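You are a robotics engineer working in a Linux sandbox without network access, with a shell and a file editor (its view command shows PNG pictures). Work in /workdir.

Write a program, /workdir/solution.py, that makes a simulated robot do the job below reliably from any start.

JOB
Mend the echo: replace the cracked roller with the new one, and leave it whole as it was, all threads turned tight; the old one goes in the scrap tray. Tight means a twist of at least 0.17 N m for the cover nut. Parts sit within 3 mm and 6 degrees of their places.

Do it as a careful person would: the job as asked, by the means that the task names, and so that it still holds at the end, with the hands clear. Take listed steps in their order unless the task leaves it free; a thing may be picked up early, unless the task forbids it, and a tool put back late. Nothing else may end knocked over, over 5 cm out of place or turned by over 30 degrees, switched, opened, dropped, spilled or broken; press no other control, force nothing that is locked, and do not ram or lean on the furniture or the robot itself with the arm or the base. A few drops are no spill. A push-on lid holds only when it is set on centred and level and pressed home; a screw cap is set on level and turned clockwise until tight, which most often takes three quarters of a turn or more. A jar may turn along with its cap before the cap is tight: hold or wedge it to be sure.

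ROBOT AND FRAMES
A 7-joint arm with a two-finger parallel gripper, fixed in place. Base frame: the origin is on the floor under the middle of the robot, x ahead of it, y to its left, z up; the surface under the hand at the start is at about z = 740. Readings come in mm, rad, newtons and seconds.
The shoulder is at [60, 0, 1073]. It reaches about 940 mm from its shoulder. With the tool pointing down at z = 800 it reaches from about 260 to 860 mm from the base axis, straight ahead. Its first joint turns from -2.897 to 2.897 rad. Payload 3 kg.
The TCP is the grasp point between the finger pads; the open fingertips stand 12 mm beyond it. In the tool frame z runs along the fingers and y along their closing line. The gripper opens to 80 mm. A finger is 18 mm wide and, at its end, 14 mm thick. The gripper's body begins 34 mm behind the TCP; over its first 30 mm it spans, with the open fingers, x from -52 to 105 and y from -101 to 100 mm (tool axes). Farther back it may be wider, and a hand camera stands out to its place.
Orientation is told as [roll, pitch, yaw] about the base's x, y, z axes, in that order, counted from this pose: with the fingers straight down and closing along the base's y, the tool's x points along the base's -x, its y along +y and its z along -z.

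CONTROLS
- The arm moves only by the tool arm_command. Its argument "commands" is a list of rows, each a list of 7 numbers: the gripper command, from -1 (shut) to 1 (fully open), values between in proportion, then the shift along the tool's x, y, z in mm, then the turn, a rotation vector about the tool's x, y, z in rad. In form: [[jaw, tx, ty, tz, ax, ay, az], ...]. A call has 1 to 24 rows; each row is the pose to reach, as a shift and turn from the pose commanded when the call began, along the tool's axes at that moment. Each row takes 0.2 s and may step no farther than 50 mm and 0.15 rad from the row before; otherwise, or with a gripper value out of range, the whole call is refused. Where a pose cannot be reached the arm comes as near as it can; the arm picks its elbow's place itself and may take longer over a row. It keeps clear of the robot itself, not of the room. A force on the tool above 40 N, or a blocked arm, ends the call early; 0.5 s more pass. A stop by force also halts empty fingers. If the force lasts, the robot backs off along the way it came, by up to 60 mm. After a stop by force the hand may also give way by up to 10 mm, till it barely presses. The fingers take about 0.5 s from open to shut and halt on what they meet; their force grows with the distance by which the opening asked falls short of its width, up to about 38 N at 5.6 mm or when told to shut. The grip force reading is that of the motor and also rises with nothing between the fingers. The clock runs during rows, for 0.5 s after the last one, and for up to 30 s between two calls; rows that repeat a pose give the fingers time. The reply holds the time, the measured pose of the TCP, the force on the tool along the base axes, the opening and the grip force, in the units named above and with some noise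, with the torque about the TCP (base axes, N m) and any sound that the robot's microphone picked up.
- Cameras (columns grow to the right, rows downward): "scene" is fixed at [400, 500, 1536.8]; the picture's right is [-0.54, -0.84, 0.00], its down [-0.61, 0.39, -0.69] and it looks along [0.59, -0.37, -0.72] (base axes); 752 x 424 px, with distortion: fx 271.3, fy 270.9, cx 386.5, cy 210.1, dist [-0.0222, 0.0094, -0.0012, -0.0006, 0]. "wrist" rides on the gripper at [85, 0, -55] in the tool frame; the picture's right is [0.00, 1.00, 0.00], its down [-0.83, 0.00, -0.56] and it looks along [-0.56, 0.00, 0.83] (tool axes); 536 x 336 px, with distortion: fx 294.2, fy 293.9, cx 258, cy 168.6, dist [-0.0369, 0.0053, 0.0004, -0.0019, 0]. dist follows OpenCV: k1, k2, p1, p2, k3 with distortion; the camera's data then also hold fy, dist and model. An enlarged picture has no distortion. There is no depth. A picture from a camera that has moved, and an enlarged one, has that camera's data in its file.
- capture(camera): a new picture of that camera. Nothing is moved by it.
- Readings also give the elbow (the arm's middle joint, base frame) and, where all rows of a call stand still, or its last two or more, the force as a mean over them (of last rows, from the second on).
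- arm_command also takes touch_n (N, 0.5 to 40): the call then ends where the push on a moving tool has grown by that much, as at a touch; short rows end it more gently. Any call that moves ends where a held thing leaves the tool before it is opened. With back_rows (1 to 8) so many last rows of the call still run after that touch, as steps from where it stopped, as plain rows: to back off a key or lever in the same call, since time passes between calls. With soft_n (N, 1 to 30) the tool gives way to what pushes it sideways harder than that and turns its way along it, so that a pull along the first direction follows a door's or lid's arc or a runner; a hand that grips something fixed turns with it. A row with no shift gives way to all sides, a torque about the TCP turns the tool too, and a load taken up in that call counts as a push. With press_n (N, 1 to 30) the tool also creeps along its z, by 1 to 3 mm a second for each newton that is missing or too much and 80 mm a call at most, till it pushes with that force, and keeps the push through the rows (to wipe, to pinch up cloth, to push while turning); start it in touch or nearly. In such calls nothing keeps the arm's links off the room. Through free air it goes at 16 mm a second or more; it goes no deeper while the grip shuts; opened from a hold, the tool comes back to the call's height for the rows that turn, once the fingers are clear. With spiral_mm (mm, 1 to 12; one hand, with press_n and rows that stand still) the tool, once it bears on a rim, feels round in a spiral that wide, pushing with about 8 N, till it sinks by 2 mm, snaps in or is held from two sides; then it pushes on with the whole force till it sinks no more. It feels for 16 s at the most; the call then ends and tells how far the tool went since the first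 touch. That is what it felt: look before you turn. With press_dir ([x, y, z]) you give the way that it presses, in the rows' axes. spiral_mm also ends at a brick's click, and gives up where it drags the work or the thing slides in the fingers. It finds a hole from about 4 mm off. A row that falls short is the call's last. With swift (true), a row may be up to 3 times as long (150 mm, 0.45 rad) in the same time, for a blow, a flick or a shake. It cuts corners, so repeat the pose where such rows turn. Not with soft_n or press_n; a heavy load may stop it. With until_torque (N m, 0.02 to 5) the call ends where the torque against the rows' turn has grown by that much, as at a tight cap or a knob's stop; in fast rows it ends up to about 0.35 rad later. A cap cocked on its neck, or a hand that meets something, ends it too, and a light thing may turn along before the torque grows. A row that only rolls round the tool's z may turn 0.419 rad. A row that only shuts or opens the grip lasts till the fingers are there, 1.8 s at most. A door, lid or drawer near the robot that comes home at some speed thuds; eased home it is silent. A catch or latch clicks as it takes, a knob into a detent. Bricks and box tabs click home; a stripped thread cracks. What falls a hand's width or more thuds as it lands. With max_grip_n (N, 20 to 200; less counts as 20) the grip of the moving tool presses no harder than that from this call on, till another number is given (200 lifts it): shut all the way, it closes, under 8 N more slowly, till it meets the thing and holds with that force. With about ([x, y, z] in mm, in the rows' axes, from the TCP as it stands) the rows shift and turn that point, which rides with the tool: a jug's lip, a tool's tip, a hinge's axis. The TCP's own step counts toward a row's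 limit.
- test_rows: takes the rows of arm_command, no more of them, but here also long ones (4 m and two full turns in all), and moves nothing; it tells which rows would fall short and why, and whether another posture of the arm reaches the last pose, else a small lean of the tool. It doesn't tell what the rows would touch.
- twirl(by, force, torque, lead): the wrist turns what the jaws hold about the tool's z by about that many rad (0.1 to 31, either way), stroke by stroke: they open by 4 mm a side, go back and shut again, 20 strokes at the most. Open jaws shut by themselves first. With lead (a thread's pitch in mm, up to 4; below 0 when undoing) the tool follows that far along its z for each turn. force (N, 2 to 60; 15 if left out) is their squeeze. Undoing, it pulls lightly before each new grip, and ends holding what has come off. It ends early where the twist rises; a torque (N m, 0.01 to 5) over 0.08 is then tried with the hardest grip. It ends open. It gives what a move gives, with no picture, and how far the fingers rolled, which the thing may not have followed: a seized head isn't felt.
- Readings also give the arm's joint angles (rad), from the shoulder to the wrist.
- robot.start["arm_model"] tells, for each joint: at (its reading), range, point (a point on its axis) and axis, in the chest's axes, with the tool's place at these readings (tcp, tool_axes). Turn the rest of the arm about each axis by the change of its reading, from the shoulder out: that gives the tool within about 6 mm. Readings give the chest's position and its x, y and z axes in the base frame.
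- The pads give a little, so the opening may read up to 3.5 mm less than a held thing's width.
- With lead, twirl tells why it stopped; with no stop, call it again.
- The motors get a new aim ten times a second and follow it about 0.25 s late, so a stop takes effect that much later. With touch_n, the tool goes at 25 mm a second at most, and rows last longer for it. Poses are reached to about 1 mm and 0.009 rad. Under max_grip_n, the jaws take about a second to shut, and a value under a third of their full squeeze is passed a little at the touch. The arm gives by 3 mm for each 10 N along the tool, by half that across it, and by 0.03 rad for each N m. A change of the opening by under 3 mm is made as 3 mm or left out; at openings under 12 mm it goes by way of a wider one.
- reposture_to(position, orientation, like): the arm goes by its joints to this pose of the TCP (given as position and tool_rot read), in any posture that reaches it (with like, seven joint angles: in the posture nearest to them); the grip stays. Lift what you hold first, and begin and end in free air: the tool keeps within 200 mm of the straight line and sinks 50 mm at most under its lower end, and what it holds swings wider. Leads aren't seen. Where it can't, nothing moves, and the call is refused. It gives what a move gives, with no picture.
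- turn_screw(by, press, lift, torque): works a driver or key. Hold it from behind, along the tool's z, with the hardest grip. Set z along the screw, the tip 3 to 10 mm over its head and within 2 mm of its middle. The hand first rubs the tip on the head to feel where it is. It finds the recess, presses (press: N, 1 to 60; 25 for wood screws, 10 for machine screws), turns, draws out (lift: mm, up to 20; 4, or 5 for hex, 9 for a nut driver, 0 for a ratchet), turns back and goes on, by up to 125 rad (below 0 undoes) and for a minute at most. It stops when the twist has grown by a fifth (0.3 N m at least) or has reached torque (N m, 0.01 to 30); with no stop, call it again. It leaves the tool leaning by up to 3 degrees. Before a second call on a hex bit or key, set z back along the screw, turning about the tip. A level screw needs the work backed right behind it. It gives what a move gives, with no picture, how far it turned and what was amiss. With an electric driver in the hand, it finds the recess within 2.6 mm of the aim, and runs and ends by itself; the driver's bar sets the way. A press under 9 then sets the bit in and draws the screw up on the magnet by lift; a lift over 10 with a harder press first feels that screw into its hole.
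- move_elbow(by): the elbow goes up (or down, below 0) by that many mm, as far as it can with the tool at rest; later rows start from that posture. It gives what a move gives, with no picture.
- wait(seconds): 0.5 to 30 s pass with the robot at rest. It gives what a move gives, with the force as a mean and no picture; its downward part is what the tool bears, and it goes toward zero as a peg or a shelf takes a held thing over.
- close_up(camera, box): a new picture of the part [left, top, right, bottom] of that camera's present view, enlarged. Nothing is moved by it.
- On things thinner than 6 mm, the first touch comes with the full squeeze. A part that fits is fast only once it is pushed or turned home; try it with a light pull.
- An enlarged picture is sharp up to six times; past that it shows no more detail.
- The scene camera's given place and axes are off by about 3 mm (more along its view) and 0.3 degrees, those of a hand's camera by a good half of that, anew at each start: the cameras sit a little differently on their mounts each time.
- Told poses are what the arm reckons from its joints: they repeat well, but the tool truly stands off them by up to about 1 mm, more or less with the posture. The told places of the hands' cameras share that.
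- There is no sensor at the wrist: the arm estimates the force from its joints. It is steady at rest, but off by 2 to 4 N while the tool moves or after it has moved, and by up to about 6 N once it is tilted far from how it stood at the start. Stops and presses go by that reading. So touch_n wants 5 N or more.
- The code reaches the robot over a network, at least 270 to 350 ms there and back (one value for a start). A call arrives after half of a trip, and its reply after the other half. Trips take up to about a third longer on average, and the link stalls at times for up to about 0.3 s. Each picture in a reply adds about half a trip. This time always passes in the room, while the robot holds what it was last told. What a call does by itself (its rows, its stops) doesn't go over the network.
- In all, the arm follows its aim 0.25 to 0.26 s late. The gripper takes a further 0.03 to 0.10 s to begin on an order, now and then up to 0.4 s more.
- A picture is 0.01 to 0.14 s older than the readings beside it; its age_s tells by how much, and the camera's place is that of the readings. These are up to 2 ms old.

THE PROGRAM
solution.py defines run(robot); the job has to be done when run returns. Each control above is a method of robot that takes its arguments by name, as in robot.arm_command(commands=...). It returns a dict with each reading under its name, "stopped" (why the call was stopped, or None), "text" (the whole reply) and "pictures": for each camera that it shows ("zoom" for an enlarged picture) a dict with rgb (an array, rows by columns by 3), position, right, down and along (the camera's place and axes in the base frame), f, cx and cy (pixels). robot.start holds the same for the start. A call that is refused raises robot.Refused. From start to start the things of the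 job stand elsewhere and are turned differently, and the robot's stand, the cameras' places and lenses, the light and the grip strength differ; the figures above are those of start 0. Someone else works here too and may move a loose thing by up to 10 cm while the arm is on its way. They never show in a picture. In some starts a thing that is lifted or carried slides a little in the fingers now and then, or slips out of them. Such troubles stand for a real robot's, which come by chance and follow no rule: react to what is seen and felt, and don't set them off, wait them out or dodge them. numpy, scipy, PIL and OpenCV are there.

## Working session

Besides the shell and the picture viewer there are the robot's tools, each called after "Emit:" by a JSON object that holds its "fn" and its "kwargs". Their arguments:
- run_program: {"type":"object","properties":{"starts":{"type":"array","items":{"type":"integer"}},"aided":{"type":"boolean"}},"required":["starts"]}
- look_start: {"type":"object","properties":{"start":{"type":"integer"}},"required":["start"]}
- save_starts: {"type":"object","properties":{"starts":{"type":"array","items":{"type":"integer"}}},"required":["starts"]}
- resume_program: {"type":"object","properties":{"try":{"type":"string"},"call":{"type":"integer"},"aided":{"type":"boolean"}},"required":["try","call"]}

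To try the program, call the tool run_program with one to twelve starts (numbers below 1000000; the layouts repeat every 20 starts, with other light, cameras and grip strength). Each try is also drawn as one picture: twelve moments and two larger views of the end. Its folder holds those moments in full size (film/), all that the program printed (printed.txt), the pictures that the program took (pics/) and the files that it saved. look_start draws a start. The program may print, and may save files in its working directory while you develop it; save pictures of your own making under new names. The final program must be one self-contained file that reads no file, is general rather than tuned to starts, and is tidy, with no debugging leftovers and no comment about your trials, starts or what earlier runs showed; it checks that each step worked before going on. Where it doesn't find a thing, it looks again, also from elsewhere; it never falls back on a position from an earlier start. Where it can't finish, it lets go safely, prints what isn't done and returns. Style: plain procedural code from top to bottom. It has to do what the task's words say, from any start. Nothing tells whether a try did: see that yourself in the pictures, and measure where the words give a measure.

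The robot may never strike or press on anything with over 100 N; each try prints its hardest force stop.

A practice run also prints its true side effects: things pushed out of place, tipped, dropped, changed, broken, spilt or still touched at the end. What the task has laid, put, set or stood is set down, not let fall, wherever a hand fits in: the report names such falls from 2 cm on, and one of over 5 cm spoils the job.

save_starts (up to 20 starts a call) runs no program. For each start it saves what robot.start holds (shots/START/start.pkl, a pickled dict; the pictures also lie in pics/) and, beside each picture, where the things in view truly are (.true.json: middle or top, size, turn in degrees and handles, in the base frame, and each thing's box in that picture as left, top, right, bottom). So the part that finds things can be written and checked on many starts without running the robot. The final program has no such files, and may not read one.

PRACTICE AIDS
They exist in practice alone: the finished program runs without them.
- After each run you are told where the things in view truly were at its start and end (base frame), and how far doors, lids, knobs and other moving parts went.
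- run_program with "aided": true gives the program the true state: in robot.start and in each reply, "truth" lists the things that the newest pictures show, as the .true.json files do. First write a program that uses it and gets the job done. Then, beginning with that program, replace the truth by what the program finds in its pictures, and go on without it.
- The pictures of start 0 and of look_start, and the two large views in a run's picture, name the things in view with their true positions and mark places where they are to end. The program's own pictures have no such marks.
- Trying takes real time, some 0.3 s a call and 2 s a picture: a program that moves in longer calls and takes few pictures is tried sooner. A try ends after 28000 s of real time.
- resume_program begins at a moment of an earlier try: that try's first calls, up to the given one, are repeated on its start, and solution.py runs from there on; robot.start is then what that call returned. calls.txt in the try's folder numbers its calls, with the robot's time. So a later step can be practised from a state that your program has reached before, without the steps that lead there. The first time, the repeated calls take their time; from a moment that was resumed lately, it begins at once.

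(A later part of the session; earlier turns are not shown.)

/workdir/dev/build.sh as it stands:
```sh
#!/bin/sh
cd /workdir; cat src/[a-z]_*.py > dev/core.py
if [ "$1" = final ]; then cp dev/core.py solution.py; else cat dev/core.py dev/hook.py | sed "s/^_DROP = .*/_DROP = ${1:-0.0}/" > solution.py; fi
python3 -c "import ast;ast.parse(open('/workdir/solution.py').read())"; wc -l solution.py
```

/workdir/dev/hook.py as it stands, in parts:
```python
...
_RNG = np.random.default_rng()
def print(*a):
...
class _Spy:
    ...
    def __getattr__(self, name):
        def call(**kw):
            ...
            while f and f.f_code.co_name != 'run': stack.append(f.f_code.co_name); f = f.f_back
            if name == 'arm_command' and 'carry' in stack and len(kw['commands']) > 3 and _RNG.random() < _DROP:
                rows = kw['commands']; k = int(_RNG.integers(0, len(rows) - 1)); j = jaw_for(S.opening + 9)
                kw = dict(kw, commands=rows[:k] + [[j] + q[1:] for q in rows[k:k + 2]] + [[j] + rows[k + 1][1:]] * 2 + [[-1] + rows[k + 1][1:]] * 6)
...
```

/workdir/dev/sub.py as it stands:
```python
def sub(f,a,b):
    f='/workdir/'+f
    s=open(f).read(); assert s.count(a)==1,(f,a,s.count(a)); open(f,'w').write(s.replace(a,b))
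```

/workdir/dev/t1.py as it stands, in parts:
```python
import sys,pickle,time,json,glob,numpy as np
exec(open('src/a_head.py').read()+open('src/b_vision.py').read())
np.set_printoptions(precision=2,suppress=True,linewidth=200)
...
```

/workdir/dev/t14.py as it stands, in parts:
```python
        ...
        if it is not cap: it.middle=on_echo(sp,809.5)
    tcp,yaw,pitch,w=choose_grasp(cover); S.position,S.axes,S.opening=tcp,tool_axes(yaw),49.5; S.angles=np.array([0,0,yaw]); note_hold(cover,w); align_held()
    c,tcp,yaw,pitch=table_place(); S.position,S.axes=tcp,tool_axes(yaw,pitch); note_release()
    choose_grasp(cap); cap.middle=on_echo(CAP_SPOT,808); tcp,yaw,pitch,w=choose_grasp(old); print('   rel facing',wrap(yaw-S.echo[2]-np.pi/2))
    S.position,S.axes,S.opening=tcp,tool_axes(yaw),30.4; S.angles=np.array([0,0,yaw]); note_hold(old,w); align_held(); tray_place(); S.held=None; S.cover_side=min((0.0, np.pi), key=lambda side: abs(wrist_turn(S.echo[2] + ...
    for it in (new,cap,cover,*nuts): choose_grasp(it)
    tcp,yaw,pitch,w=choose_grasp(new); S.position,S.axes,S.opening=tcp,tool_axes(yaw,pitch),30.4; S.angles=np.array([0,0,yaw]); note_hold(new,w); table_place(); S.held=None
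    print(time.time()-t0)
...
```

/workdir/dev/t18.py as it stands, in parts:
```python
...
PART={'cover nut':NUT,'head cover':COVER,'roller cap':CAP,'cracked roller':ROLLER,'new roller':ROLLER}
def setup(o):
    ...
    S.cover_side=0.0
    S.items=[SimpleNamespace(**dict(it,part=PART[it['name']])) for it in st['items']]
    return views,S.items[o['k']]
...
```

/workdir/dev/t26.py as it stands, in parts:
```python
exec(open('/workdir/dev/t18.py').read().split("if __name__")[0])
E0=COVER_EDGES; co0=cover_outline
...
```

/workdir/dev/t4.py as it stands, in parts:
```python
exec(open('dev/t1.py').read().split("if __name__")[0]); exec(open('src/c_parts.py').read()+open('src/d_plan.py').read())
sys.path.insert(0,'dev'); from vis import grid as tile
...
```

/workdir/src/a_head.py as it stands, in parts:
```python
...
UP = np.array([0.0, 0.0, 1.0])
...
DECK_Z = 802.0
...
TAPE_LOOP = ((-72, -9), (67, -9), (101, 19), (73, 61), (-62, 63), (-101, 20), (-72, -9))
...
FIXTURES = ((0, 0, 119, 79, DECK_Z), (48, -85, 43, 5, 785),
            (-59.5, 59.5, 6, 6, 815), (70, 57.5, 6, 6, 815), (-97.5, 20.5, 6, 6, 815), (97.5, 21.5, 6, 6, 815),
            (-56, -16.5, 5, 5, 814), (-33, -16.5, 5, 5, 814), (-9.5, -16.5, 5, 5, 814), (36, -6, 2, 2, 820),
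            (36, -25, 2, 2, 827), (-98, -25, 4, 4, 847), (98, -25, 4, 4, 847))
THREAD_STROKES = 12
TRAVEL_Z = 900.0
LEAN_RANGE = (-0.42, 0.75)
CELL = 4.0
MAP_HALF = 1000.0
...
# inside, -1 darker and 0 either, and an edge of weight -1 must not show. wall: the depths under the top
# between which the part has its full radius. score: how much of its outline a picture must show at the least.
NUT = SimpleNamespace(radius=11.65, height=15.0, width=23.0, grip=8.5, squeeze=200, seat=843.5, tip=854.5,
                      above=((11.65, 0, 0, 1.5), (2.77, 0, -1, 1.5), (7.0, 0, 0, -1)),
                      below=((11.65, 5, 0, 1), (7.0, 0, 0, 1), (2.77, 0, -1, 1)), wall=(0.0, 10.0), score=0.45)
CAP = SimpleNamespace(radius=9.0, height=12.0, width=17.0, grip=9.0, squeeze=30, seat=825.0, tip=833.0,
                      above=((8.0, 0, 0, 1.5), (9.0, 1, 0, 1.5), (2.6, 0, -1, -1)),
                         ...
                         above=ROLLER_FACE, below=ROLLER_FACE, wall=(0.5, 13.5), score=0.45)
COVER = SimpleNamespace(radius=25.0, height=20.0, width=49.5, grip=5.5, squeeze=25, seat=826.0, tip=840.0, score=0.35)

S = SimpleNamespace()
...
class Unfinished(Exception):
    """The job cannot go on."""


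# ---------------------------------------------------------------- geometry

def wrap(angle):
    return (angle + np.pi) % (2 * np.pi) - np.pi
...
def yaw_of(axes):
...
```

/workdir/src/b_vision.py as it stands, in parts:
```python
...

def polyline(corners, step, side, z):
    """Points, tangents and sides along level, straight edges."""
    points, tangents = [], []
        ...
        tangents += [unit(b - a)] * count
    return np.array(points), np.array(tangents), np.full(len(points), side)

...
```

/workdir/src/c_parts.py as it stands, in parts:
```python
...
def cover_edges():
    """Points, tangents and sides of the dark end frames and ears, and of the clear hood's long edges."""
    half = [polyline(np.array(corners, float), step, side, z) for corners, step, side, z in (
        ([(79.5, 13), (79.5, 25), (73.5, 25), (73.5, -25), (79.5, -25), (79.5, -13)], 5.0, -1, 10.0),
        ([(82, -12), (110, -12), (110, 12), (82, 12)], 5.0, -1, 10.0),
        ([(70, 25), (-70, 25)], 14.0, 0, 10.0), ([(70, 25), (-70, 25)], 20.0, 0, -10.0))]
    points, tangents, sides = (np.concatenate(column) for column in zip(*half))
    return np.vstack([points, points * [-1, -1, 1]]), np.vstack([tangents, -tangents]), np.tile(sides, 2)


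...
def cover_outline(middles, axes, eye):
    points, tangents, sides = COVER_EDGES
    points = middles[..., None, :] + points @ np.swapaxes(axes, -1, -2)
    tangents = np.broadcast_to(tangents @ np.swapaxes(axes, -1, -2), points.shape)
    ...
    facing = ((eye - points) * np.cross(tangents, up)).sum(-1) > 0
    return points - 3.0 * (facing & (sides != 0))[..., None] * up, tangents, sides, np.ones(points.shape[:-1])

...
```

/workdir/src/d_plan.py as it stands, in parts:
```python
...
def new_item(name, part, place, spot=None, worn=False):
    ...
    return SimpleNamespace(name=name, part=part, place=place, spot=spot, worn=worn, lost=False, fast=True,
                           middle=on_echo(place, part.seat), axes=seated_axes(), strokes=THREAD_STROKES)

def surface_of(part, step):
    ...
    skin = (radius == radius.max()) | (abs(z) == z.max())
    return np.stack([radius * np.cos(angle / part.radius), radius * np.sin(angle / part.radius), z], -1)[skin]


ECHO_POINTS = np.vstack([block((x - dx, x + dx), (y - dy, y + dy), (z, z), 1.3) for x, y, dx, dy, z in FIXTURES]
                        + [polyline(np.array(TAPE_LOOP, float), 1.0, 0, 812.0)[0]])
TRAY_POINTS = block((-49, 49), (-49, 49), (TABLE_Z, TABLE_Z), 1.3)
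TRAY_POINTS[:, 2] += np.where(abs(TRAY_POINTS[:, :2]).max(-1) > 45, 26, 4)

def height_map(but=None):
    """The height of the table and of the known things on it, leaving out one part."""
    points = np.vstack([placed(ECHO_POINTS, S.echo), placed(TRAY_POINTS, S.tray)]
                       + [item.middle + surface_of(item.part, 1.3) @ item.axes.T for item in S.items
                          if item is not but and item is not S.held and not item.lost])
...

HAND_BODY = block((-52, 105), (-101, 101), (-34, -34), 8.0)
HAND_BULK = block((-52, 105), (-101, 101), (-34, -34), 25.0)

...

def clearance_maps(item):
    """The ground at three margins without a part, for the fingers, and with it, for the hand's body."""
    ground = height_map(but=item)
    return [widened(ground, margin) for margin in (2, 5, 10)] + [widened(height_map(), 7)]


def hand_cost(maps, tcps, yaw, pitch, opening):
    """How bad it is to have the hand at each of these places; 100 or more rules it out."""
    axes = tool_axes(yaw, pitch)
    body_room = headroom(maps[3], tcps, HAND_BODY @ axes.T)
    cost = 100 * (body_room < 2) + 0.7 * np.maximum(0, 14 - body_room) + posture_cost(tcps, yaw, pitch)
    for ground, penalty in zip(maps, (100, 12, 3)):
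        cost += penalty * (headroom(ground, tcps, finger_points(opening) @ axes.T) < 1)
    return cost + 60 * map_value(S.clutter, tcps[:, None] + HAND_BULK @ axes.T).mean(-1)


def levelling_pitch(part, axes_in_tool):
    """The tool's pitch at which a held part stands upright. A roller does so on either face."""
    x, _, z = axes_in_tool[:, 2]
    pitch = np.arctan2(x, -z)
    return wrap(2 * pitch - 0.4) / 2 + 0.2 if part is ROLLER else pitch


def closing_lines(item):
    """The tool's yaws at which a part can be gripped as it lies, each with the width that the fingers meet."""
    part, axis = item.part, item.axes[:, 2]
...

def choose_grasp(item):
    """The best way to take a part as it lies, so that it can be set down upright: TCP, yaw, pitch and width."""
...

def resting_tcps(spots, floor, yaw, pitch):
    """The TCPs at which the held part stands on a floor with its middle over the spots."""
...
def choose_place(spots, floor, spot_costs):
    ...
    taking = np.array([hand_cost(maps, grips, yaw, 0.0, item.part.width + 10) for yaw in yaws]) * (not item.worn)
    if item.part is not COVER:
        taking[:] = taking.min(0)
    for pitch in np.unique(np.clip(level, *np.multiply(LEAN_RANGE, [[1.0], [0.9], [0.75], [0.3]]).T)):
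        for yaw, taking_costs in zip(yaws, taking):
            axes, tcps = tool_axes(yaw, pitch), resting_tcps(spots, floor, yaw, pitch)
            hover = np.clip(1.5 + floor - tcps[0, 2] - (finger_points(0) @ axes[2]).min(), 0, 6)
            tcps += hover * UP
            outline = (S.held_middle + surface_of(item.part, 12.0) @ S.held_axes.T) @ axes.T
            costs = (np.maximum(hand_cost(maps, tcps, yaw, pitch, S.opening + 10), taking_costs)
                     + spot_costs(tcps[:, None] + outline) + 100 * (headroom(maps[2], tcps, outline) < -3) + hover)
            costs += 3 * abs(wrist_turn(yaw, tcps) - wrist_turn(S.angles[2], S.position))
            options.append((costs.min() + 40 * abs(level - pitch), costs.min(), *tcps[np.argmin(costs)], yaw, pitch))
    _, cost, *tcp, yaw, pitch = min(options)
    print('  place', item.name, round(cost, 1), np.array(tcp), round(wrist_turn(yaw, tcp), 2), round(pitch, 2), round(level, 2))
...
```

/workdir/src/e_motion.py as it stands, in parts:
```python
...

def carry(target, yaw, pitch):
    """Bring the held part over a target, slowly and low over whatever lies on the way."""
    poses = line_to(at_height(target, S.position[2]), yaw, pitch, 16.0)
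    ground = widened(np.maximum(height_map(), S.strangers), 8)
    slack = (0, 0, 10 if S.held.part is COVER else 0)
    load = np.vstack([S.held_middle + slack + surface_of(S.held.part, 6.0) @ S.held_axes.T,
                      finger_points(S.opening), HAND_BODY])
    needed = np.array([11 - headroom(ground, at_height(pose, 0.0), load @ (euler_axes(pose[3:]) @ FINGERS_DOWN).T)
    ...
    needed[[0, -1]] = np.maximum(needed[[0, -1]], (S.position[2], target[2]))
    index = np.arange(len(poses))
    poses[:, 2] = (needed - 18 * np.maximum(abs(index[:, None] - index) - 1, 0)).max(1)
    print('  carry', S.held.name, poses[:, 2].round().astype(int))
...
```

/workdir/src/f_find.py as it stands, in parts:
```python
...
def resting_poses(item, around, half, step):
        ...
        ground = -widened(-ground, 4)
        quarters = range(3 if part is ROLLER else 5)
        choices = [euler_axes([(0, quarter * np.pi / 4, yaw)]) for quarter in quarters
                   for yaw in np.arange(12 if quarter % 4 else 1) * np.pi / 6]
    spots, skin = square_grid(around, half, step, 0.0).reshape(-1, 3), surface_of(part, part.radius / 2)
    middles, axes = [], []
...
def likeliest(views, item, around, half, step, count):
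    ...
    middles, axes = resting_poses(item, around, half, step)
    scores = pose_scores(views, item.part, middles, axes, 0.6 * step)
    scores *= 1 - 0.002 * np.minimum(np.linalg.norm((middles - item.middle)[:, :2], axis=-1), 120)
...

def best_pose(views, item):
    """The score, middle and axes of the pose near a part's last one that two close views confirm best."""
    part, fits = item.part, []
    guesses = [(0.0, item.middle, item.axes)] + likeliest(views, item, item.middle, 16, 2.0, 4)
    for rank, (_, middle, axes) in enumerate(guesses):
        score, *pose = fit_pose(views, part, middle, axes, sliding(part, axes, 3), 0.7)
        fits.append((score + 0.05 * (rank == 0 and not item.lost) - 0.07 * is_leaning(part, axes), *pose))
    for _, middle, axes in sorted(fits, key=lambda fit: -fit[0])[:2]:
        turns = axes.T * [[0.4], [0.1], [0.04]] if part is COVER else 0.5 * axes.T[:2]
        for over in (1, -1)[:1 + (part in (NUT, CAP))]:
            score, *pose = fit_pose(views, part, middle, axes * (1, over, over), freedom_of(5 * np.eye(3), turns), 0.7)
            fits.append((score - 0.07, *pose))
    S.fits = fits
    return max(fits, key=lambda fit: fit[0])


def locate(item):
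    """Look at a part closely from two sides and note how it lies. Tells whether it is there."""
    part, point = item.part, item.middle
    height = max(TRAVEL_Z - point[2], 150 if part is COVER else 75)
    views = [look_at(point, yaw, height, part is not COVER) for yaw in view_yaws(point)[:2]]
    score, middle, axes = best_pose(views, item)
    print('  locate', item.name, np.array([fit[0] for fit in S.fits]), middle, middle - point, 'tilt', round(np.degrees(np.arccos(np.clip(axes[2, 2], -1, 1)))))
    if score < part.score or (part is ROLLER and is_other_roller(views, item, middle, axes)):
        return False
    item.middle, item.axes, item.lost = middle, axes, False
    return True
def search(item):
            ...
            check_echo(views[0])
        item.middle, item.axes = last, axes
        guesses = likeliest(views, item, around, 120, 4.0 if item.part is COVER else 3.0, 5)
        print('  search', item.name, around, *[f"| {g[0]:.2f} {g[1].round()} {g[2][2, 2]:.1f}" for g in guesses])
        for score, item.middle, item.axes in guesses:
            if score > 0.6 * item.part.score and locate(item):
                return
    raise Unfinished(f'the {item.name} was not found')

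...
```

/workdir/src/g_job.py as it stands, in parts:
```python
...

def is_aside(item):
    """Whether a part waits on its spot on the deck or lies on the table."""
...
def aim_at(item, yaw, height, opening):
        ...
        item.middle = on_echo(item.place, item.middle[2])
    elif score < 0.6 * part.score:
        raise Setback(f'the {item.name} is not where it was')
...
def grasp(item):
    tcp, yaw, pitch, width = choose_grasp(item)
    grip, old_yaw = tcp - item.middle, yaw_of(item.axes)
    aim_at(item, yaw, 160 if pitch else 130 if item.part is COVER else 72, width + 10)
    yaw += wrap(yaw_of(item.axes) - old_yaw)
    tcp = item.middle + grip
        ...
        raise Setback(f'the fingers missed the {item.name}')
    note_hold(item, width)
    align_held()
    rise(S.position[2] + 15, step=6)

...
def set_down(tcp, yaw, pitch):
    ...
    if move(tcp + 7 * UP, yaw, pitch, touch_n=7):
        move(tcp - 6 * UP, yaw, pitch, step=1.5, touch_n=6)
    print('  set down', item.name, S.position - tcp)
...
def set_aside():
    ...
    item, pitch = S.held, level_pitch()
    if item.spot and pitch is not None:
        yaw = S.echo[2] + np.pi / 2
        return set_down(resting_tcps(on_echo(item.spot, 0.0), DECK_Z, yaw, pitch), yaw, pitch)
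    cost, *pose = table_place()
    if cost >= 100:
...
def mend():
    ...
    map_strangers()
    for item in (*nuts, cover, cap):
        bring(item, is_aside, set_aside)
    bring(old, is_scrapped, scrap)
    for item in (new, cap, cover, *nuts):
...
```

```bash
cd /workdir; python3 - <<'EOF'
exec(open('dev/sub.py').read())
# cover model without polarity
sub('src/c_parts.py','''    """Points, tangents and sides of the dark end frames and ears, and of the clear hood's long edges."""
    half = [polyline(np.array(corners, float), step, side, z) for corners, step, side, z in (
        ([(79.5, 13), (79.5, 25), (73.5, 25), (73.5, -25), (79.5, -25), (79.5, -13)], 5.0, -1, 10.0),
        ([(82, -12), (110, -12), (110, 12), (82, 12)], 5.0, -1, 10.0),
        ([(70, 25), (-70, 25)], 14.0, 0, 10.0), ([(70, 25), (-70, 25)], 20.0, 0, -10.0))]
    points, tangents, sides = (np.concatenate(column) for column in zip(*half))
    return np.vstack([points, points * [-1, -1, 1]]), np.vstack([tangents, -tangents]), np.tile(sides, 2)
''','''    """Points, tangents and thicknesses of the end frames and ears, and of the clear hood's long edges."""
    half = [polyline(np.array(corners, float), step, thickness, z) for corners, step, thickness, z in (
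        ([(79.5, 13), (79.5, 25), (73.5, 25), (73.5, -25), (79.5, -25), (79.5, -13)], 5.0, 3.0, 10.0),
        ([(82, -12), (110, -12), (110, 12), (82, 12)], 5.0, 3.0, 10.0),
        ([(70, 25), (-70, 25)], 14.0, 0.0, 10.0), ([(70, 25), (-70, 25)], 20.0, 0.0, -10.0))]
    points, tangents, thicknesses = (np.concatenate(column) for column in zip(*half))
    return np.vstack([points, points * [-1, -1, 1]]), np.vstack([tangents, -tangents]), np.tile(thicknesses, 2)
''')
sub('src/c_parts.py','''    points, tangents, sides = COVER_EDGES
''','''    points, tangents, thicknesses = COVER_EDGES
''')
sub('src/c_parts.py','''    return points - 3.0 * (facing & (sides != 0))[..., None] * up, tangents, sides, np.ones(points.shape[:-1])''',
'''    return points - (facing * thicknesses)[..., None] * up, tangents, np.zeros(facing.shape), np.ones(facing.shape)''')
sub('src/b_vision.py','''def polyline(corners, step, side, z):
    """Points, tangents and sides along level, straight edges."""''','''def polyline(corners, step, value, z):
    """Points and tangents along level, straight edges, and a value repeated for each."""''')
sub('src/b_vision.py','np.full(len(points), side)','np.full(len(points), value)')
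sub('src/a_head.py','tip=840.0, score=0.35)','tip=840.0)')
s=open('src/a_head.py').read().replace(', score=0.45','').replace(" score: how much of its outline a picture must show at the least.","")
s=s.replace("LEAN_RANGE = (-0.42, 0.75)\n","LEAN_RANGE = (-0.5, 0.95)\nLEAST_SCORE = 0.43\n")
s=s.replace('''    """The job cannot go on."""
''','''    """The job cannot go on."""


class Missing(Unfinished):
    """A part is nowhere to be seen."""
''')
open('src/a_head.py','w').write(s)

# planning
sub('src/d_plan.py','''strokes=THREAD_STROKES)''','''strokes=THREAD_STROKES, misses=[])''')
sub('src/d_plan.py','''    return np.stack([radius * np.cos(angle / part.radius), radius * np.sin(angle / part.radius), z], -1)[skin]
''','''    radius[(part is NUT) & (z < -2.6)] *= 0.6
    return np.stack([radius * np.cos(angle / part.radius), radius * np.sin(angle / part.radius), z], -1)[skin]
''')
sub('src/d_plan.py','''for x, y, dx, dy, z in FIXTURES]
                        + [polyline(np.array(TAPE_LOOP, float), 1.0, 0, 812.0)[0]])
''','''for x, y, dx, dy, z in FIXTURES])
TAPE_POINTS = polyline(np.array(TAPE_LOOP, float), 1.0, 0, 812.0)[0]
''')
sub('src/d_plan.py','''def height_map(but=None):''','''def height_map(but=None, tape=True):''')
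sub('src/d_plan.py','''[placed(ECHO_POINTS, S.echo), placed(TRAY_POINTS, S.tray)]
''','''[placed(ECHO_POINTS, S.echo), placed(TRAY_POINTS, S.tray)] + [placed(TAPE_POINTS, S.echo)] * tape
''')
sub('src/d_plan.py','''HAND_BODY = block((-52, 105), (-101, 101), (-34, -34), 8.0)
''','''HAND_BODY = np.vstack([block((-52, 105), (-101, 101), (-34, -34), 8.0), block((-70, -70), (-70, 70), (-240, -70), 14.0)])
''')
s=open('src/d_plan.py').read()
a=s.index("def clearance_maps"); b=s.index("def levelling_pitch")
s=s[:a]+'''def clearance_maps(item):
    """For the fingers, the ground without a part at growing margins; last, the ground for the hand's body."""
    ground = height_map(but=item)
    return [height_map(item, tape=False), *(widened(ground, margin) for margin in (2, 5, 10)), widened(height_map(), 7)]


def hand_cost(maps, tcps, yaw, pitch, opening):
    """How bad it is to have the hand at each of these places; 100 or more rules it out."""
    axes = tool_axes(yaw, pitch)
    body_room = headroom(maps[-1], tcps, HAND_BODY @ axes.T)
    cost = 100 * (body_room < 2) + 0.7 * np.maximum(0, 14 - body_room) + posture_cost(tcps, yaw, pitch)
    fingers, bulk = finger_points(opening) @ axes.T, HAND_BULK @ axes.T
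    for ground, penalty in zip(maps, (100, 50, 12, 3)):
        cost += penalty * (headroom(ground, tcps, fingers) < 1)
    if pitch:
        cost += 40 * (headroom(S.strangers, tcps, bulk) < -20)
    return cost + 60 * map_value(S.clutter, tcps[:, None] + bulk).mean(-1)


def tilt_cost(tilt):
    """How bad it is to let go of a part so far from upright: it rights itself, lies down or stands on its head."""
    return np.interp(abs(tilt), (0, 0.5, 0.7, 1.9, 2.1, np.pi), (0, 15, 50, 70, 130, 150))


'''+s[b:]
a=s.index("def choose_grasp"); b=s.index("def resting_tcps")
s=s[:a]+'''def misses_near(item, middle):
    return [(yaw, pitch) for where, yaw, pitch in item.misses if np.linalg.norm(where - middle) < 8]


def choose_grasp(item):
    """The best way to take a part as it lies, so that it can be set down upright: TCP, yaw, pitch, width, opening."""
    part, maps, options = item.part, clearance_maps(item), []
    grip = part.grip if abs(item.axes[2, 2]) > 0.9 else 3.0
    aside, _, lift = block((-4.5, 4.5), (0, 0), (0, 0), 4.5).repeat(5, 0).T + np.outer(UP, np.tile(np.arange(5) * 1.5, 3))
    for yaw, width in closing_lines(item):
        tcps = item.middle + aside[:, None] * heading(yaw) + (grip + lift[:, None]) * UP
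        for pitch in (0.0, 0.2, -0.2, 0.32, -0.32, -0.42, 0.45, 0.6, 0.75):
            level = levelling_pitch(part, tool_axes(yaw, pitch).T @ item.axes)
            left = level - np.clip(level, *LEAN_RANGE) if width == part.width else np.pi / 2
            tried = sum(abs(np.sin(yaw - a)) < 0.3 and abs(pitch - b) < 0.15 for a, b in misses_near(item, item.middle))
            cost = 12 * abs(pitch) + (20 * (abs(level) > 0.1) + tilt_cost(left)) * (not item.worn) + 30 * tried
            for play in (10, 5):
                costs = cost + hand_cost(maps, tcps, yaw, pitch, width + play) + 3 * (lift + abs(aside) + 10 - play)
                options.append((costs.min(), *tcps[np.argmin(costs)], yaw, pitch, width, width + play))
    cost, *tcp, yaw, pitch, width, opening = min(options)
    print('  grasp', item.name, round(cost, 1), (np.array(tcp) - item.middle).round(1), round(wrist_turn(yaw, item.middle), 2), pitch, width, opening)
    return np.array(tcp), yaw, pitch, width, opening


'''+s[b:]
s=s.replace('''    aside, _, lift = block((-4.5, 4.5), (0, 0), (0, 0), 4.5).repeat(5, 0).T + np.outer(UP, np.tile(np.arange(5) * 1.5, 3))
''','''    aside, lift = np.reshape(np.meshgrid((-4.5, 0.0, 4.5), (0.0, 1.5, 3.0, 4.5, 6.0)), (2, -1))
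''')
s=s.replace('''    if item.part is not COVER:
        taking[:] = taking.min(0)
    for pitch in np.unique(np.clip(level, *np.multiply(LEAN_RANGE, [[1.0], [0.9], [0.75], [0.3]]).T)):
        for yaw, taking_costs in zip(yaws, taking):
            axes, tcps = tool_axes(yaw, pitch), resting_tcps(spots, floor, yaw, pitch)
            hover = np.clip(1.5 + floor - tcps[0, 2] - (finger_points(0) @ axes[2]).min(), 0, 6)
''','''    if item.part is not COVER:
        taking[:] = taking.min(0) + 0.3 * (taking - taking.min(0)).mean(0) * (level != np.clip(level, *LEAN_RANGE))
    for pitch in np.unique(np.clip(level, *np.multiply(LEAN_RANGE, [[1.0], [0.9], [0.75], [0.3]]).T)):
        for yaw, taking_costs in zip(yaws, taking):
            axes, tcps = tool_axes(yaw, pitch), resting_tcps(spots, floor, yaw, pitch)
            lowest = min((finger_points(0) @ axes[2]).min(), (HAND_BODY @ axes[2]).min() - 1.5)
            hover = np.clip(1.5 + floor - tcps[0, 2] - lowest, 0, 15)
''')
s=s.replace('''            costs += 3 * abs(wrist_turn(yaw, tcps) - wrist_turn(S.angles[2], S.position))
            options.append((costs.min() + 40 * abs(level - pitch), costs.min(), *tcps[np.argmin(costs)], yaw, pitch))
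''','''            costs += 5 * abs(wrist_turn(yaw, tcps) - wrist_turn(S.angles[2], S.position))
            rank = costs.min() + 200 * (costs.min() >= 100) + tilt_cost(level - pitch)
            options.append((rank, costs.min(), *tcps[np.argmin(costs)], yaw, pitch))
''')
open('src/d_plan.py','w').write(s)

# carrying
s=open('src/e_motion.py').read()
a=s.index("def carry("); b=s.index("    ground = widened(np.maximum(height_map(), S.strangers), 8)")
s=s[:a]+'''def carry(target, yaw, pitch):
    """Bring the held part over a target, low over whatever lies on the way. A long turn is made at the lower end."""
    poses = line_to(at_height(target, S.position[2]), yaw, pitch, 22.0)
    index, way = np.arange(len(poses)), poses[-1, :2] - poses[0, :2]
    shares = np.minimum(index / (int(np.linalg.norm(way) / 22) + 1), 1)
    poses[:, :2] = poses[0, :2] + np.outer(shares if target[2] < S.position[2] else 1 - shares[::-1], way)
'''+s[b:]
s=s.replace('''    index = np.arange(len(poses))
    poses[:, 2] = (needed - 18 *''','''    poses[:, 2] = (needed - 24 *''')
open('src/e_motion.py','w').write(s)

# finding
sub('src/f_find.py','''        quarters = range(3 if part is ROLLER else 5)
        choices = [euler_axes([(0, quarter * np.pi / 4, yaw)]) for quarter in quarters
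                   for yaw in np.arange(12 if quarter % 4 else 1) * np.pi / 6]
''','''        yaws = np.arange(0, 2 * np.pi, np.pi / (12 if half < 30 else 6))
        choices = [euler_axes([(0, eighths * np.pi / 4, yaw)]) for eighths in range(3 if part is ROLLER else 5)
                   for yaw in (yaws if eighths % 4 else [0])]
''')
sub('src/f_find.py','''    scores = pose_scores(views, item.part, middles, axes, 0.6 * step)''','''    scores = pose_scores(views, item.part, middles, axes, 0.65 * step)''')
s=open('src/f_find.py').read()
a=s.index("def best_pose"); b=s.index("def locate(item):")
s=s[:a]+'''def best_pose(views, item):
    """The score, middle and axes of the pose near a part's last one that two close views confirm best."""
    part = item.part

    def slid(middle, axes, bonus=0.0):
        score, *pose = fit_pose(views, part, middle, axes, sliding(part, axes, 3), 0.7)
        return (score + bonus - 0.07 * is_leaning(part, axes), *pose)

    fits = S.fits = [slid(item.middle, item.axes, 0.05 * (not item.lost))]
    if fits[0][0] > 0.7 and not item.lost and part is not COVER:
        return fits[0]
    fits += [slid(middle, axes) for _, middle, axes in likeliest(views, item, item.middle, 16, 2.0, 5)]
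    for _, middle, axes in sorted(fits, key=lambda fit: -fit[0])[:2]:
        turns = axes.T * [[0.4], [0.1], [0.04]] if part is COVER else 0.5 * axes.T[:2]
        for over in (1, -1) if part in (NUT, CAP) else (1,):
            score, *pose = fit_pose(views, part, middle, axes * (1, over, over), freedom_of(5 * np.eye(3), turns), 0.7)
            fits.append((score - 0.07, *pose))
    return max(fits, key=lambda fit: fit[0])


'''+s[b:]
s=s.replace('''    if score < part.score or (part is ROLLER and is_other_roller(views, item, middle, axes)):
        return False
''','''    if score < LEAST_SCORE or len(misses_near(item, middle)) > 4:
        return False
    if part is ROLLER and is_other_roller(views, item, middle, axes):
        return False
''')
s=s.replace("if score > 0.6 * item.part.score and locate(item):","if score > 0.6 * LEAST_SCORE and locate(item):")
s=s.replace('''    raise Unfinished(f'the {item.name} was not found')''','''    item.middle, item.axes = last, axes
    raise Missing(f'the {item.name} was not found')''')
open('src/f_find.py','w').write(s)

# the job
sub('src/g_job.py','elif score < 0.6 * part.score:','elif score < 0.7 * LEAST_SCORE:')
sub('src/g_job.py','''def is_aside(item):''','''def is_off(item):
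    """Whether a nut is off its stud and off the cover."""
    return not on_pin(item) and item.middle[2] < COVER.seat


def is_aside(item):''')
sub('src/g_job.py','''    tcp, yaw, pitch, width = choose_grasp(item)
    grip, old_yaw = tcp - item.middle, yaw_of(item.axes)
    aim_at(item, yaw, 160 if pitch else 130 if item.part is COVER else 72, width + 10)
''','''    tcp, yaw, pitch, width, opening = choose_grasp(item)
    grip, old_yaw = tcp - item.middle, yaw_of(item.axes)
    item.misses.append((item.middle, yaw, pitch))
    aim_at(item, yaw, 160 if pitch else 130 if item.part is COVER else 72, opening)
''')
sub('src/g_job.py','''    note_hold(item, width)
    align_held()
''','''    item.misses.clear()
    note_hold(item, width)
    align_held()
''')
sub('src/g_job.py','''        move(tcp - 6 * UP, yaw, pitch, step=1.5, touch_n=6)''','''        move(tcp - 6 * UP * (abs(pitch) < 0.3), yaw, pitch, step=1.5, touch_n=6)''')
sub('src/g_job.py','''    if item.spot and pitch is not None:
        yaw = S.echo[2] + np.pi / 2
        return set_down(resting_tcps(on_echo(item.spot, 0.0), DECK_Z, yaw, pitch), yaw, pitch)
''','''    if item.spot and pitch is not None and map_value(widened(height_map(), 16), on_echo(item.spot, 0.0)) < 813:
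        yaw = S.echo[2] + np.pi / 2
        return set_down(resting_tcps(on_echo(item.spot, 0.0), DECK_Z, yaw, pitch), yaw, pitch)
''')
sub('src/g_job.py','''    for item in (*nuts, cover, cap):
        bring(item, is_aside, set_aside)
''','''    for nut in nuts:
        try:
            bring(nut, is_off, set_aside)
        except Missing:
            if nut.fast:
                raise
            print('A cover nut is out of sight; it may lie under the cover.')
    for item in (cover, *nuts, cap):
        if item.lost or not is_aside(item):
            bring(item, is_aside, set_aside)
''')
sub('dev/t14.py','tcp,yaw,pitch,w=choose_grasp(cover)','tcp,yaw,pitch,w,_=choose_grasp(cover)')
sub('dev/t14.py','tcp,yaw,pitch,w=choose_grasp(old)','tcp,yaw,pitch,w,_=choose_grasp(old)')
sub('dev/t14.py','tcp,yaw,pitch,w=choose_grasp(new)','tcp,yaw,pitch,w,_=choose_grasp(new)')
sub('dev/t14.py','''c,tcp,yaw,pitch=table_place();''','''c,tcp,yaw,pitch=table_place(); print('   turn',round(wrap(yaw-S.angles[2]),2),in_echo_frame(tcp).round());''')
sub('dev/t18.py','dict(it,part=PART[it[\'name\']])','dict(it,misses=[],part=PART[it[\'name\']])')
EOF
dev/build.sh; python3 dev/t14.py 019_start23 019_start44 019_start50 020_start48 > /tmp/a.txt & python3 dev/t18.py '020*' tilt | cut -c1-90 | grep -v " 180 | (180"; wait; cat /tmp/a.txt
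```

```text
1451 solution.py
start40 76 er nut 0.56 [0.57] 133 | (133, array([-1., -0.,  0.])) 13.0s
start40 247 er nut 0.55 [0.55] 136 | (136, array([-1.,  0.,  1.])) 12.6s
start45 330  cover 0.32 [0.34] 2 | (180, array([-5.,  1., -3.])) 10.8s
start48 212 er nut 0.58 [0.6] 90 | (90, array([ 0.,  0., -0.])) 12.4s
start48 479 er nut 0.26 [0.2] 125 | (90, array([11.,  2.,  3.])) 12.3s
start48 583 er nut 0.66 [0.52] 90 | (90, array([ 0., -0., -0.])) 12.2s
start48 601 er nut 0.41 [0.3] 116 | (90, array([ 3.,  1., -2.])) 12.5s
start48 640 er nut 0.67 [0.59] 90 | (90, array([ 0., -0., -0.])) 12.2s
start48 665 er nut 0.62 [0.62] 41 | (42, array([ 0., -1., -1.])) 12.2s
start52 183  cover 0.33 [0.37] 14 | (180, array([-5., -4., -5.])) 8.7s
start52 214 er cap 0.63 [0.56] 90 | (86, array([0., 1., 0.])) 10.5s
roller 0.8713716389617735 [677.06 239.08 747.  ]
  grasp head cover 2.4 [0.  0.  5.5] 1.99 0.0 49.5 59.5
  place head cover 32.7 [528.49 422.53 755.5 ] 0.84 0.0 0.0
   turn -0.67 [-228.  177.  756.]
  grasp roller cap 0.3 [0. 0. 9.] 0.22 0.0 17.0 27.0
  grasp cracked roller 9.0 [0.  0.  7.6] 0.48 0.0 30.4 40.4
   rel facing 0.0
  place cracked roller 3.9 [803.54  99.85 758.6 ] 0.39 0.0 0.0
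  grasp new roller 8.7 [0.  0.  7.6] 3.18 0.0 30.4 40.4
  grasp roller cap 10.0 [0. 0. 9.] 0.38 0.0 17.0 27.0
  grasp head cover 4.4 [0.  0.  5.5] 0.84 0.0 49.5 59.5
  grasp cover nut 7.0 [0.  0.  8.5] 3.04 0.0 23.0 33.0
  grasp cover nut 9.4 [0.  0.  8.5] 0.46 0.0 23.0 33.0
  grasp new roller 8.7 [0.  0.  7.6] 3.18 0.0 30.4 40.4
  place new roller 17.8 [757.06 223.08 754.6 ] 0.48 0.0 0.0
15.585229396820068
roller 0.8445668012031927 [656.38 275.75 747.  ]
  grasp head cover 2.6 [0.  0.  5.5] 2.13 0.0 49.5 59.5
  place head cover 27.6 [521.24 308.79 755.5 ] 3.19 0.0 0.0
   turn 1.54 [-231.   96.  756.]
  grasp roller cap 0.1 [0. 0. 9.] 0.36 0.0 17.0 27.0
  grasp cracked roller 9.2 [0.  0.  7.6] 0.62 0.0 30.4 40.4
   rel facing 0.0
  place cracked roller 4.4 [753.56 198.88 758.6 ] 0.36 0.0 0.0
  grasp new roller 3.9 [0.  0.  7.6] 2.98 0.0 30.4 40.4
  grasp roller cap 10.0 [0. 0. 9.] 0.39 0.0 17.0 27.0
  grasp head cover 4.3 [0.  0.  5.5] 3.19 0.0 49.5 59.5
  grasp cover nut 7.1 [0.  0.  8.5] 0.96 0.0 23.0 33.0
  grasp cover nut 9.4 [0.  0.  8.5] 0.46 0.0 23.0 33.0
  grasp new roller 3.9 [0.  0.  7.6] 2.98 0.0 30.4 40.4
  place new roller 16.4 [640.38 355.75 754.6 ] 1.66 0.0 0.0
15.246613502502441
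roller 0.8153185928579231 [441.87 293.51 747.  ]
  grasp head cover 1.6 [0.  0.  5.5] -0.66 0.0 49.5 59.5
  place head cover 31.7 [ 616.66 -105.81  755.5 ] -0.07 0.0 0.0
   turn 0.16 [ 164. -197.  756.]
  grasp roller cap 3.0 [0. 0. 9.] 0.43 0.0 17.0 27.0
  grasp cracked roller 9.7 [0.  0.  7.6] 0.95 0.0 30.4 40.4
   rel facing 0.0
  place cracked roller 6.5 [803.92  28.56 758.6 ] 0.49 0.0 0.0
  grasp new roller 37.9 [0.  0.  9.1] 1.28 0.32 30.4 40.4
  grasp roller cap 10.1 [0. 0. 9.] 0.44 0.0 17.0 27.0
  grasp head cover 0.7 [0.  0.  5.5] -0.07 0.0 49.5 59.5
  grasp cover nut 9.3 [0.  0.  8.5] 0.37 0.0 23.0 33.0
  grasp cover nut 9.4 [0.  0.  8.5] 0.37 0.0 23.0 33.0
  grasp new roller 37.9 [0.  0.  9.1] 1.28 0.32 30.4 40.4
  place new roller 10.0 [505.87 453.51 756.1 ] 1.3 0.32 0.32
16.037131547927856
roller 0.8440358425479021 [471.01 248.06 747.  ]
  grasp head cover 1.5 [0.  0.  5.5] 1.4 0.0 49.5 59.5
  place head cover 22.1 [643.07 108.61 755.5 ] 1.93 0.0 0.0
   turn 0.13 [ 250. -133.  756.]
  grasp roller cap 0.4 [0. 0. 9.] 0.14 0.0 17.0 27.0
  grasp cracked roller 9.7 [0.  0.  7.6] -0.12 0.0 30.4 40.4
   rel facing 0.0
  place cracked roller 5.3 [787.7  185.97 758.6 ] 0.29 0.0 0.0
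  grasp new roller 0.0 [0.  0.  7.6] 0.39 0.0 30.4 40.4
  grasp roller cap 10.0 [0. 0. 9.] 0.37 0.0 17.0 27.0
  grasp head cover 2.3 [0.  0.  5.5] 1.93 0.0 49.5 59.5
  grasp cover nut 9.4 [0.  0.  8.5] 0.31 0.0 23.0 33.0
  grasp cover nut 10.0 [0.  0.  8.5] -0.09 0.0 23.0 33.0
  grasp new roller 0.0 [0.  0.  7.6] 0.39 0.0 30.4 40.4
  place new roller 4.1 [535.01 200.06 754.6 ] 0.4 0.0 0.0
14.354293823242188
```

```bash
cd /workdir; python3 - <<'EOF'
exec(open('dev/sub.py').read())
sub('dev/hook.py',"len(kw['commands']) > 3 and _RNG.random() < _DROP:\n","len(kw['commands']) > 3 and not hasattr(S.held, 'hit') and _RNG.random() < _DROP:\n                S.held.hit = 1\n")
EOF
dev/build.sh 0.33
```

```text
1452 solution.py
```

Emit:
{"fn": "run_program", "kwargs": {"starts": [37,40,41,42,45,48,50,52], "aided": true}}

```text
start 37: the program ran to its end; ended at 1083 s after 486 calls; force stops 4, the hardest at 40 N; side effects: none; picture: runs/021_start37/film.png
truly, at the start (base frame, mm): tape echo middle [178.0, 459.0, 794.0], turned 46.0 degrees; new roller middle [-28.0, 510.0, 747.0], turned -169.0 degrees; head cover middle [192.0, 446.0, 826.0], turned 46.0 degrees; cover nut middle [124.0, 375.0, 844.0], turned 46.0 degrees; cover nut middle [260.0, 516.0, 844.0], turned 46.0 degrees; scrap tray top [395.0, 585.0, 744.0], turned 0.0 degrees; scrap tray middle [395.0, 585.0, 753.0], turned 0.0 degrees
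truly, at the end (base frame, mm): tape echo middle [178.0, 458.0, 794.0], turned 46.0 degrees; head cover middle [193.0, 444.0, 826.0], turned 46.0 degrees; cover nut middle [125.0, 373.0, 844.0], turned 21.0 degrees; cover nut middle [260.0, 516.0, 844.0], turned -155.0 degrees; cracked roller middle [393.0, 588.0, 751.0], turned 45.0 degrees; scrap tray top [395.0, 585.0, 744.0], turned 0.0 degrees; scrap tray middle [395.0, 585.0, 753.0], turned 0.0 degrees; echo leaflet middle [197.0, 842.0, 873.0], turned 3.0 degrees
[483 t=1079.3] The new roller is in, the echo is closed and the cracked roller is in the scrap tray.

start 40: the program ran to its end; ended at 77 s after 30 calls; force stops 0; side effects: none; picture: runs/021_start40/film.png
truly, at the start (base frame, mm): tape echo middle [600.0, 324.0, 794.0], turned -20.0 degrees; new roller middle [575.0, 16.0, 747.0], turned 74.0 degrees; head cover middle [593.0, 305.0, 826.0], turned -20.0 degrees; cover nut middle [501.0, 338.0, 844.0], turned -20.0 degrees; cover nut middle [685.0, 272.0, 844.0], turned -20.0 degrees; scrap tray top [728.0, 113.0, 744.0], turned -87.0 degrees; caddy middle [293.0, 434.0, 766.0], turned -45.0 degrees; head cleaner bottle middle [269.0, 643.0, 780.0], turned -45.0 degrees; duster middle [127.0, 630.0, 756.0], its own corners [[36.0, 703.0, 742.0], [56.0, 598.0, 741.0], [134.0, 506.0, 741.0], [180.0, 674.0, 741.0]], 29% lying open; swab tube middle [187.0, 732.0, 780.0], turned -45.0 degrees
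truly, at the end (base frame, mm): tape echo middle [600.0, 324.0, 794.0], turned -20.0 degrees; new roller middle [575.0, 16.0, 747.0], turned 74.0 degrees; head cover middle [593.0, 305.0, 826.0], turned -20.0 degrees; cover nut middle [501.0, 338.0, 844.0], turned -20.0 degrees; cover nut middle [685.0, 272.0, 844.0], turned -20.0 degrees; scrap tray top [728.0, 113.0, 744.0], turned -87.0 degrees; scrap tray middle [728.0, 113.0, 753.0], turned -87.0 degrees; echo leaflet middle [855.0, 437.0, 873.0], turned -43.0 degrees
solution.py:213: RuntimeWarning: invalid value encountered in divide
  return found / np.maximum(sought, 0.8 * whole)
[27 t=62.8] Not done: the new roller or the scrap tray was not found

start 41: the program ran to its end; ended at 81 s after 30 calls; force stops 0; side effects: none; picture: runs/021_start41/film.png
truly, at the start (base frame, mm): tape echo middle [631.0, 260.0, 794.0], turned -34.0 degrees; new roller middle [574.0, 113.0, 747.0], turned -79.0 degrees; head cover middle [620.0, 244.0, 826.0], turned -34.0 degrees; cover nut middle [539.0, 299.0, 844.0], turned -34.0 degrees; cover nut middle [701.0, 189.0, 844.0], turned -34.0 degrees; scrap tray top [799.0, 99.0, 744.0], turned -45.0 degrees; caddy middle [293.0, 434.0, 766.0], turned -45.0 degrees; head cleaner bottle middle [269.0, 643.0, 780.0], turned -45.0 degrees
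truly, at the end (base frame, mm): tape echo middle [631.0, 260.0, 794.0], turned -34.0 degrees; new roller middle [574.0, 113.0, 747.0], turned -79.0 degrees; head cover middle [620.0, 244.0, 826.0], turned -34.0 degrees; cover nut middle [539.0, 299.0, 844.0], turned -34.0 degrees; cover nut middle [701.0, 189.0, 844.0], turned -34.0 degrees; scrap tray top [799.0, 99.0, 744.0], turned -45.0 degrees; scrap tray middle [799.0, 99.0, 753.0], turned -45.0 degrees
solution.py:213: RuntimeWarning: invalid value encountered in divide
  return found / np.maximum(sought, 0.8 * whole)
[27 t=64.6] Not done: the new roller or the scrap tray was not found

start 42: the program ran to its end; ended at 1965 s after 691 calls; force stops 0; side effects: none; picture: runs/021_start42/film.png
truly, at the start (base frame, mm): tape echo middle [621.0, 154.0, 794.0], turned -44.0 degrees; new roller middle [504.0, 99.0, 747.0], turned -32.0 degrees; head cover middle [607.0, 140.0, 826.0], turned -44.0 degrees; cover nut middle [537.0, 209.0, 844.0], turned -44.0 degrees; cover nut middle [677.0, 72.0, 844.0], turned -44.0 degrees; scrap tray top [799.0, 28.0, 744.0], turned -45.0 degrees; caddy middle [293.0, 363.0, 766.0], turned -45.0 degrees
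truly, at the end (base frame, mm): tape echo middle [620.0, 154.0, 794.0], turned -44.0 degrees; head cover middle [607.0, 140.0, 826.0], turned -44.0 degrees; cover nut middle [536.0, 208.0, 844.0], turned -70.0 degrees; cover nut middle [854.0, 184.0, 752.0], turned -130.0 degrees; cracked roller middle [796.0, 40.0, 751.0], turned 30.0 degrees; scrap tray top [800.0, 28.0, 744.0], turned -45.0 degrees; echo leaflet middle [881.0, 353.0, 873.0], turned -36.0 degrees; scrap tray middle [800.0, 28.0, 753.0], turned -45.0 degrees
[691 t=1963.7]    !! move>follow>send None None [809.4, 295.0, 934.1] REACH

start 45: the program ran to its end; ended at 1150 s after 418 calls; force stops 0; side effects: none; picture: runs/021_start45/film.png
truly, at the start (base frame, mm): tape echo middle [616.0, 295.0, 794.0], turned -45.0 degrees; new roller middle [509.0, 153.0, 747.0], turned 70.0 degrees; head cover middle [602.0, 282.0, 826.0], turned -45.0 degrees; cover nut middle [533.0, 351.0, 844.0], turned -45.0 degrees; cover nut middle [671.0, 212.0, 844.0], turned -45.0 degrees; scrap tray top [834.0, 134.0, 744.0], turned -45.0 degrees
truly, at the end (base frame, mm): tape echo middle [615.0, 295.0, 794.0], turned -45.0 degrees; new roller middle [561.0, 204.0, 756.0], turned 91.0 degrees; head cover middle [681.0, 57.0, 750.0], turned -105.0 degrees; roller cap middle [641.0, 314.0, 808.0], turned -46.0 degrees; cover nut middle [607.0, 351.0, 809.0], turned 30.0 degrees; cover nut middle [676.0, 282.0, 809.0], turned -77.0 degrees; cracked roller middle [823.0, 151.0, 751.0], turned 22.0 degrees; scrap tray top [834.0, 134.0, 744.0], turned -45.0 degrees; echo leaflet middle [870.0, 391.0, 873.0], turned -48.0 degrees; scrap tray middle [834.0, 134.0, 753.0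], turned -45.0 degrees
[415 t=1138.0] Not done: the new roller was not found

start 48: the program ran to its end; ended at 947 s after 330 calls; force stops 0; side effects: te roller on the floor; picture: runs/021_start48/film.png
truly, at the start (base frame, mm): tape echo middle [661.0, 388.0, 794.0], turned -67.0 degrees; new roller middle [471.0, 246.0, 747.0], turned 109.0 degrees; head cover middle [643.0, 380.0, 826.0], turned -67.0 degrees; cover nut middle [604.0, 470.0, 844.0], turned -67.0 degrees; cover nut middle [682.0, 291.0, 844.0], turned -67.0 degrees; cracked roller middle [657.0, 347.0, 811.0], turned -67.0 degrees; scrap tray top [785.0, 184.0, 744.0], turned 16.0 degrees; scrap tray middle [785.0, 184.0, 753.0], turned 16.0 degrees
truly, at the end (base frame, mm): tape echo middle [661.0, 388.0, 794.0], turned -67.0 degrees; head cover middle [643.0, 108.0, 750.0], turned -44.0 degrees; roller cap middle [692.0, 398.0, 808.0], turned -75.0 degrees; cover nut middle [673.0, 444.0, 809.0], turned -22.0 degrees; cover nut middle [712.0, 355.0, 809.0], turned -172.0 degrees; cracked roller middle [804.0, 194.0, 751.0], turned -59.0 degrees; scrap tray top [785.0, 184.0, 744.0], turned 16.0 degrees; scrap tray middle [785.0, 184.0, 753.0], turned 16.0 degrees; echo leaflet middle [876.0, 533.0, 873.0], turned -44.0 degrees
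[327 t=935.5] Not done: the new roller was not found

start 50: the program ran to its end; ended at 1221 s after 520 calls; force stops 0; side effects: none; picture: runs/021_start50/film.png
truly, at the start (base frame, mm): tape echo middle [545.0, 135.0, 794.0], turned -24.0 degrees; new roller middle [442.0, 293.0, 747.0], turned -52.0 degrees; head cover middle [537.0, 117.0, 826.0], turned -24.0 degrees; cover nut middle [447.0, 157.0, 844.0], turned -24.0 degrees; cover nut middle [626.0, 78.0, 844.0], turned -24.0 degrees; scrap tray top [799.0, 28.0, 744.0], turned -45.0 degrees
truly, at the end (base frame, mm): tape echo middle [544.0, 134.0, 794.0], turned -24.0 degrees; head cover middle [536.0, 116.0, 826.0], turned -24.0 degrees; cover nut middle [446.0, 156.0, 844.0], turned 143.0 degrees; cover nut middle [625.0, 77.0, 844.0], turned -30.0 degrees; cracked roller middle [797.0, 27.0, 751.0], turned -59.0 degrees; scrap tray top [800.0, 28.0, 744.0], turned -45.0 degrees; scrap tray middle [800.0, 28.0, 753.0], turned -45.0 degrees; echo leaflet middle [817.0, 288.0, 873.0], turned -41.0 degrees
[517 t=1216.5] The new roller is in, the echo is closed and the cracked roller is in the scrap tray.

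start 52: the program ran to its end; ended at 1281 s after 515 calls; force stops 0; side effects: none; picture: runs/021_start52/film.png
truly, at the start (base frame, mm): tape echo middle [590.0, 407.0, 794.0], turned -44.0 degrees; new roller middle [388.0, 383.0, 747.0], turned 180.0 degrees; head cover middle [576.0, 393.0, 826.0], turned -44.0 degrees; cover nut middle [506.0, 461.0, 844.0], turned -44.0 degrees; cover nut middle [647.0, 325.0, 844.0], turned -44.0 degrees; scrap tray top [764.0, 276.0, 744.0], turned -45.0 degrees; caddy middle [257.0, 611.0, 766.0], turned -45.0 degrees
truly, at the end (base frame, mm): tape echo middle [590.0, 406.0, 794.0], turned -44.0 degrees; head cover middle [576.0, 392.0, 826.0], turned -44.0 degrees; cover nut middle [505.0, 460.0, 844.0], turned -22.0 degrees; cover nut middle [647.0, 324.0, 844.0], turned -34.0 degrees; cracked roller middle [765.0, 280.0, 751.0], turned 104.0 degrees; scrap tray top [764.0, 275.0, 744.0], turned -45.0 degrees; scrap tray middle [764.0, 275.0, 753.0], turned -45.0 degrees; echo leaflet middle [793.0, 575.0, 873.0], turned -49.0 degrees
[512 t=1277.0] The new roller is in, the echo is closed and the cracked roller is in the scrap tray.
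```

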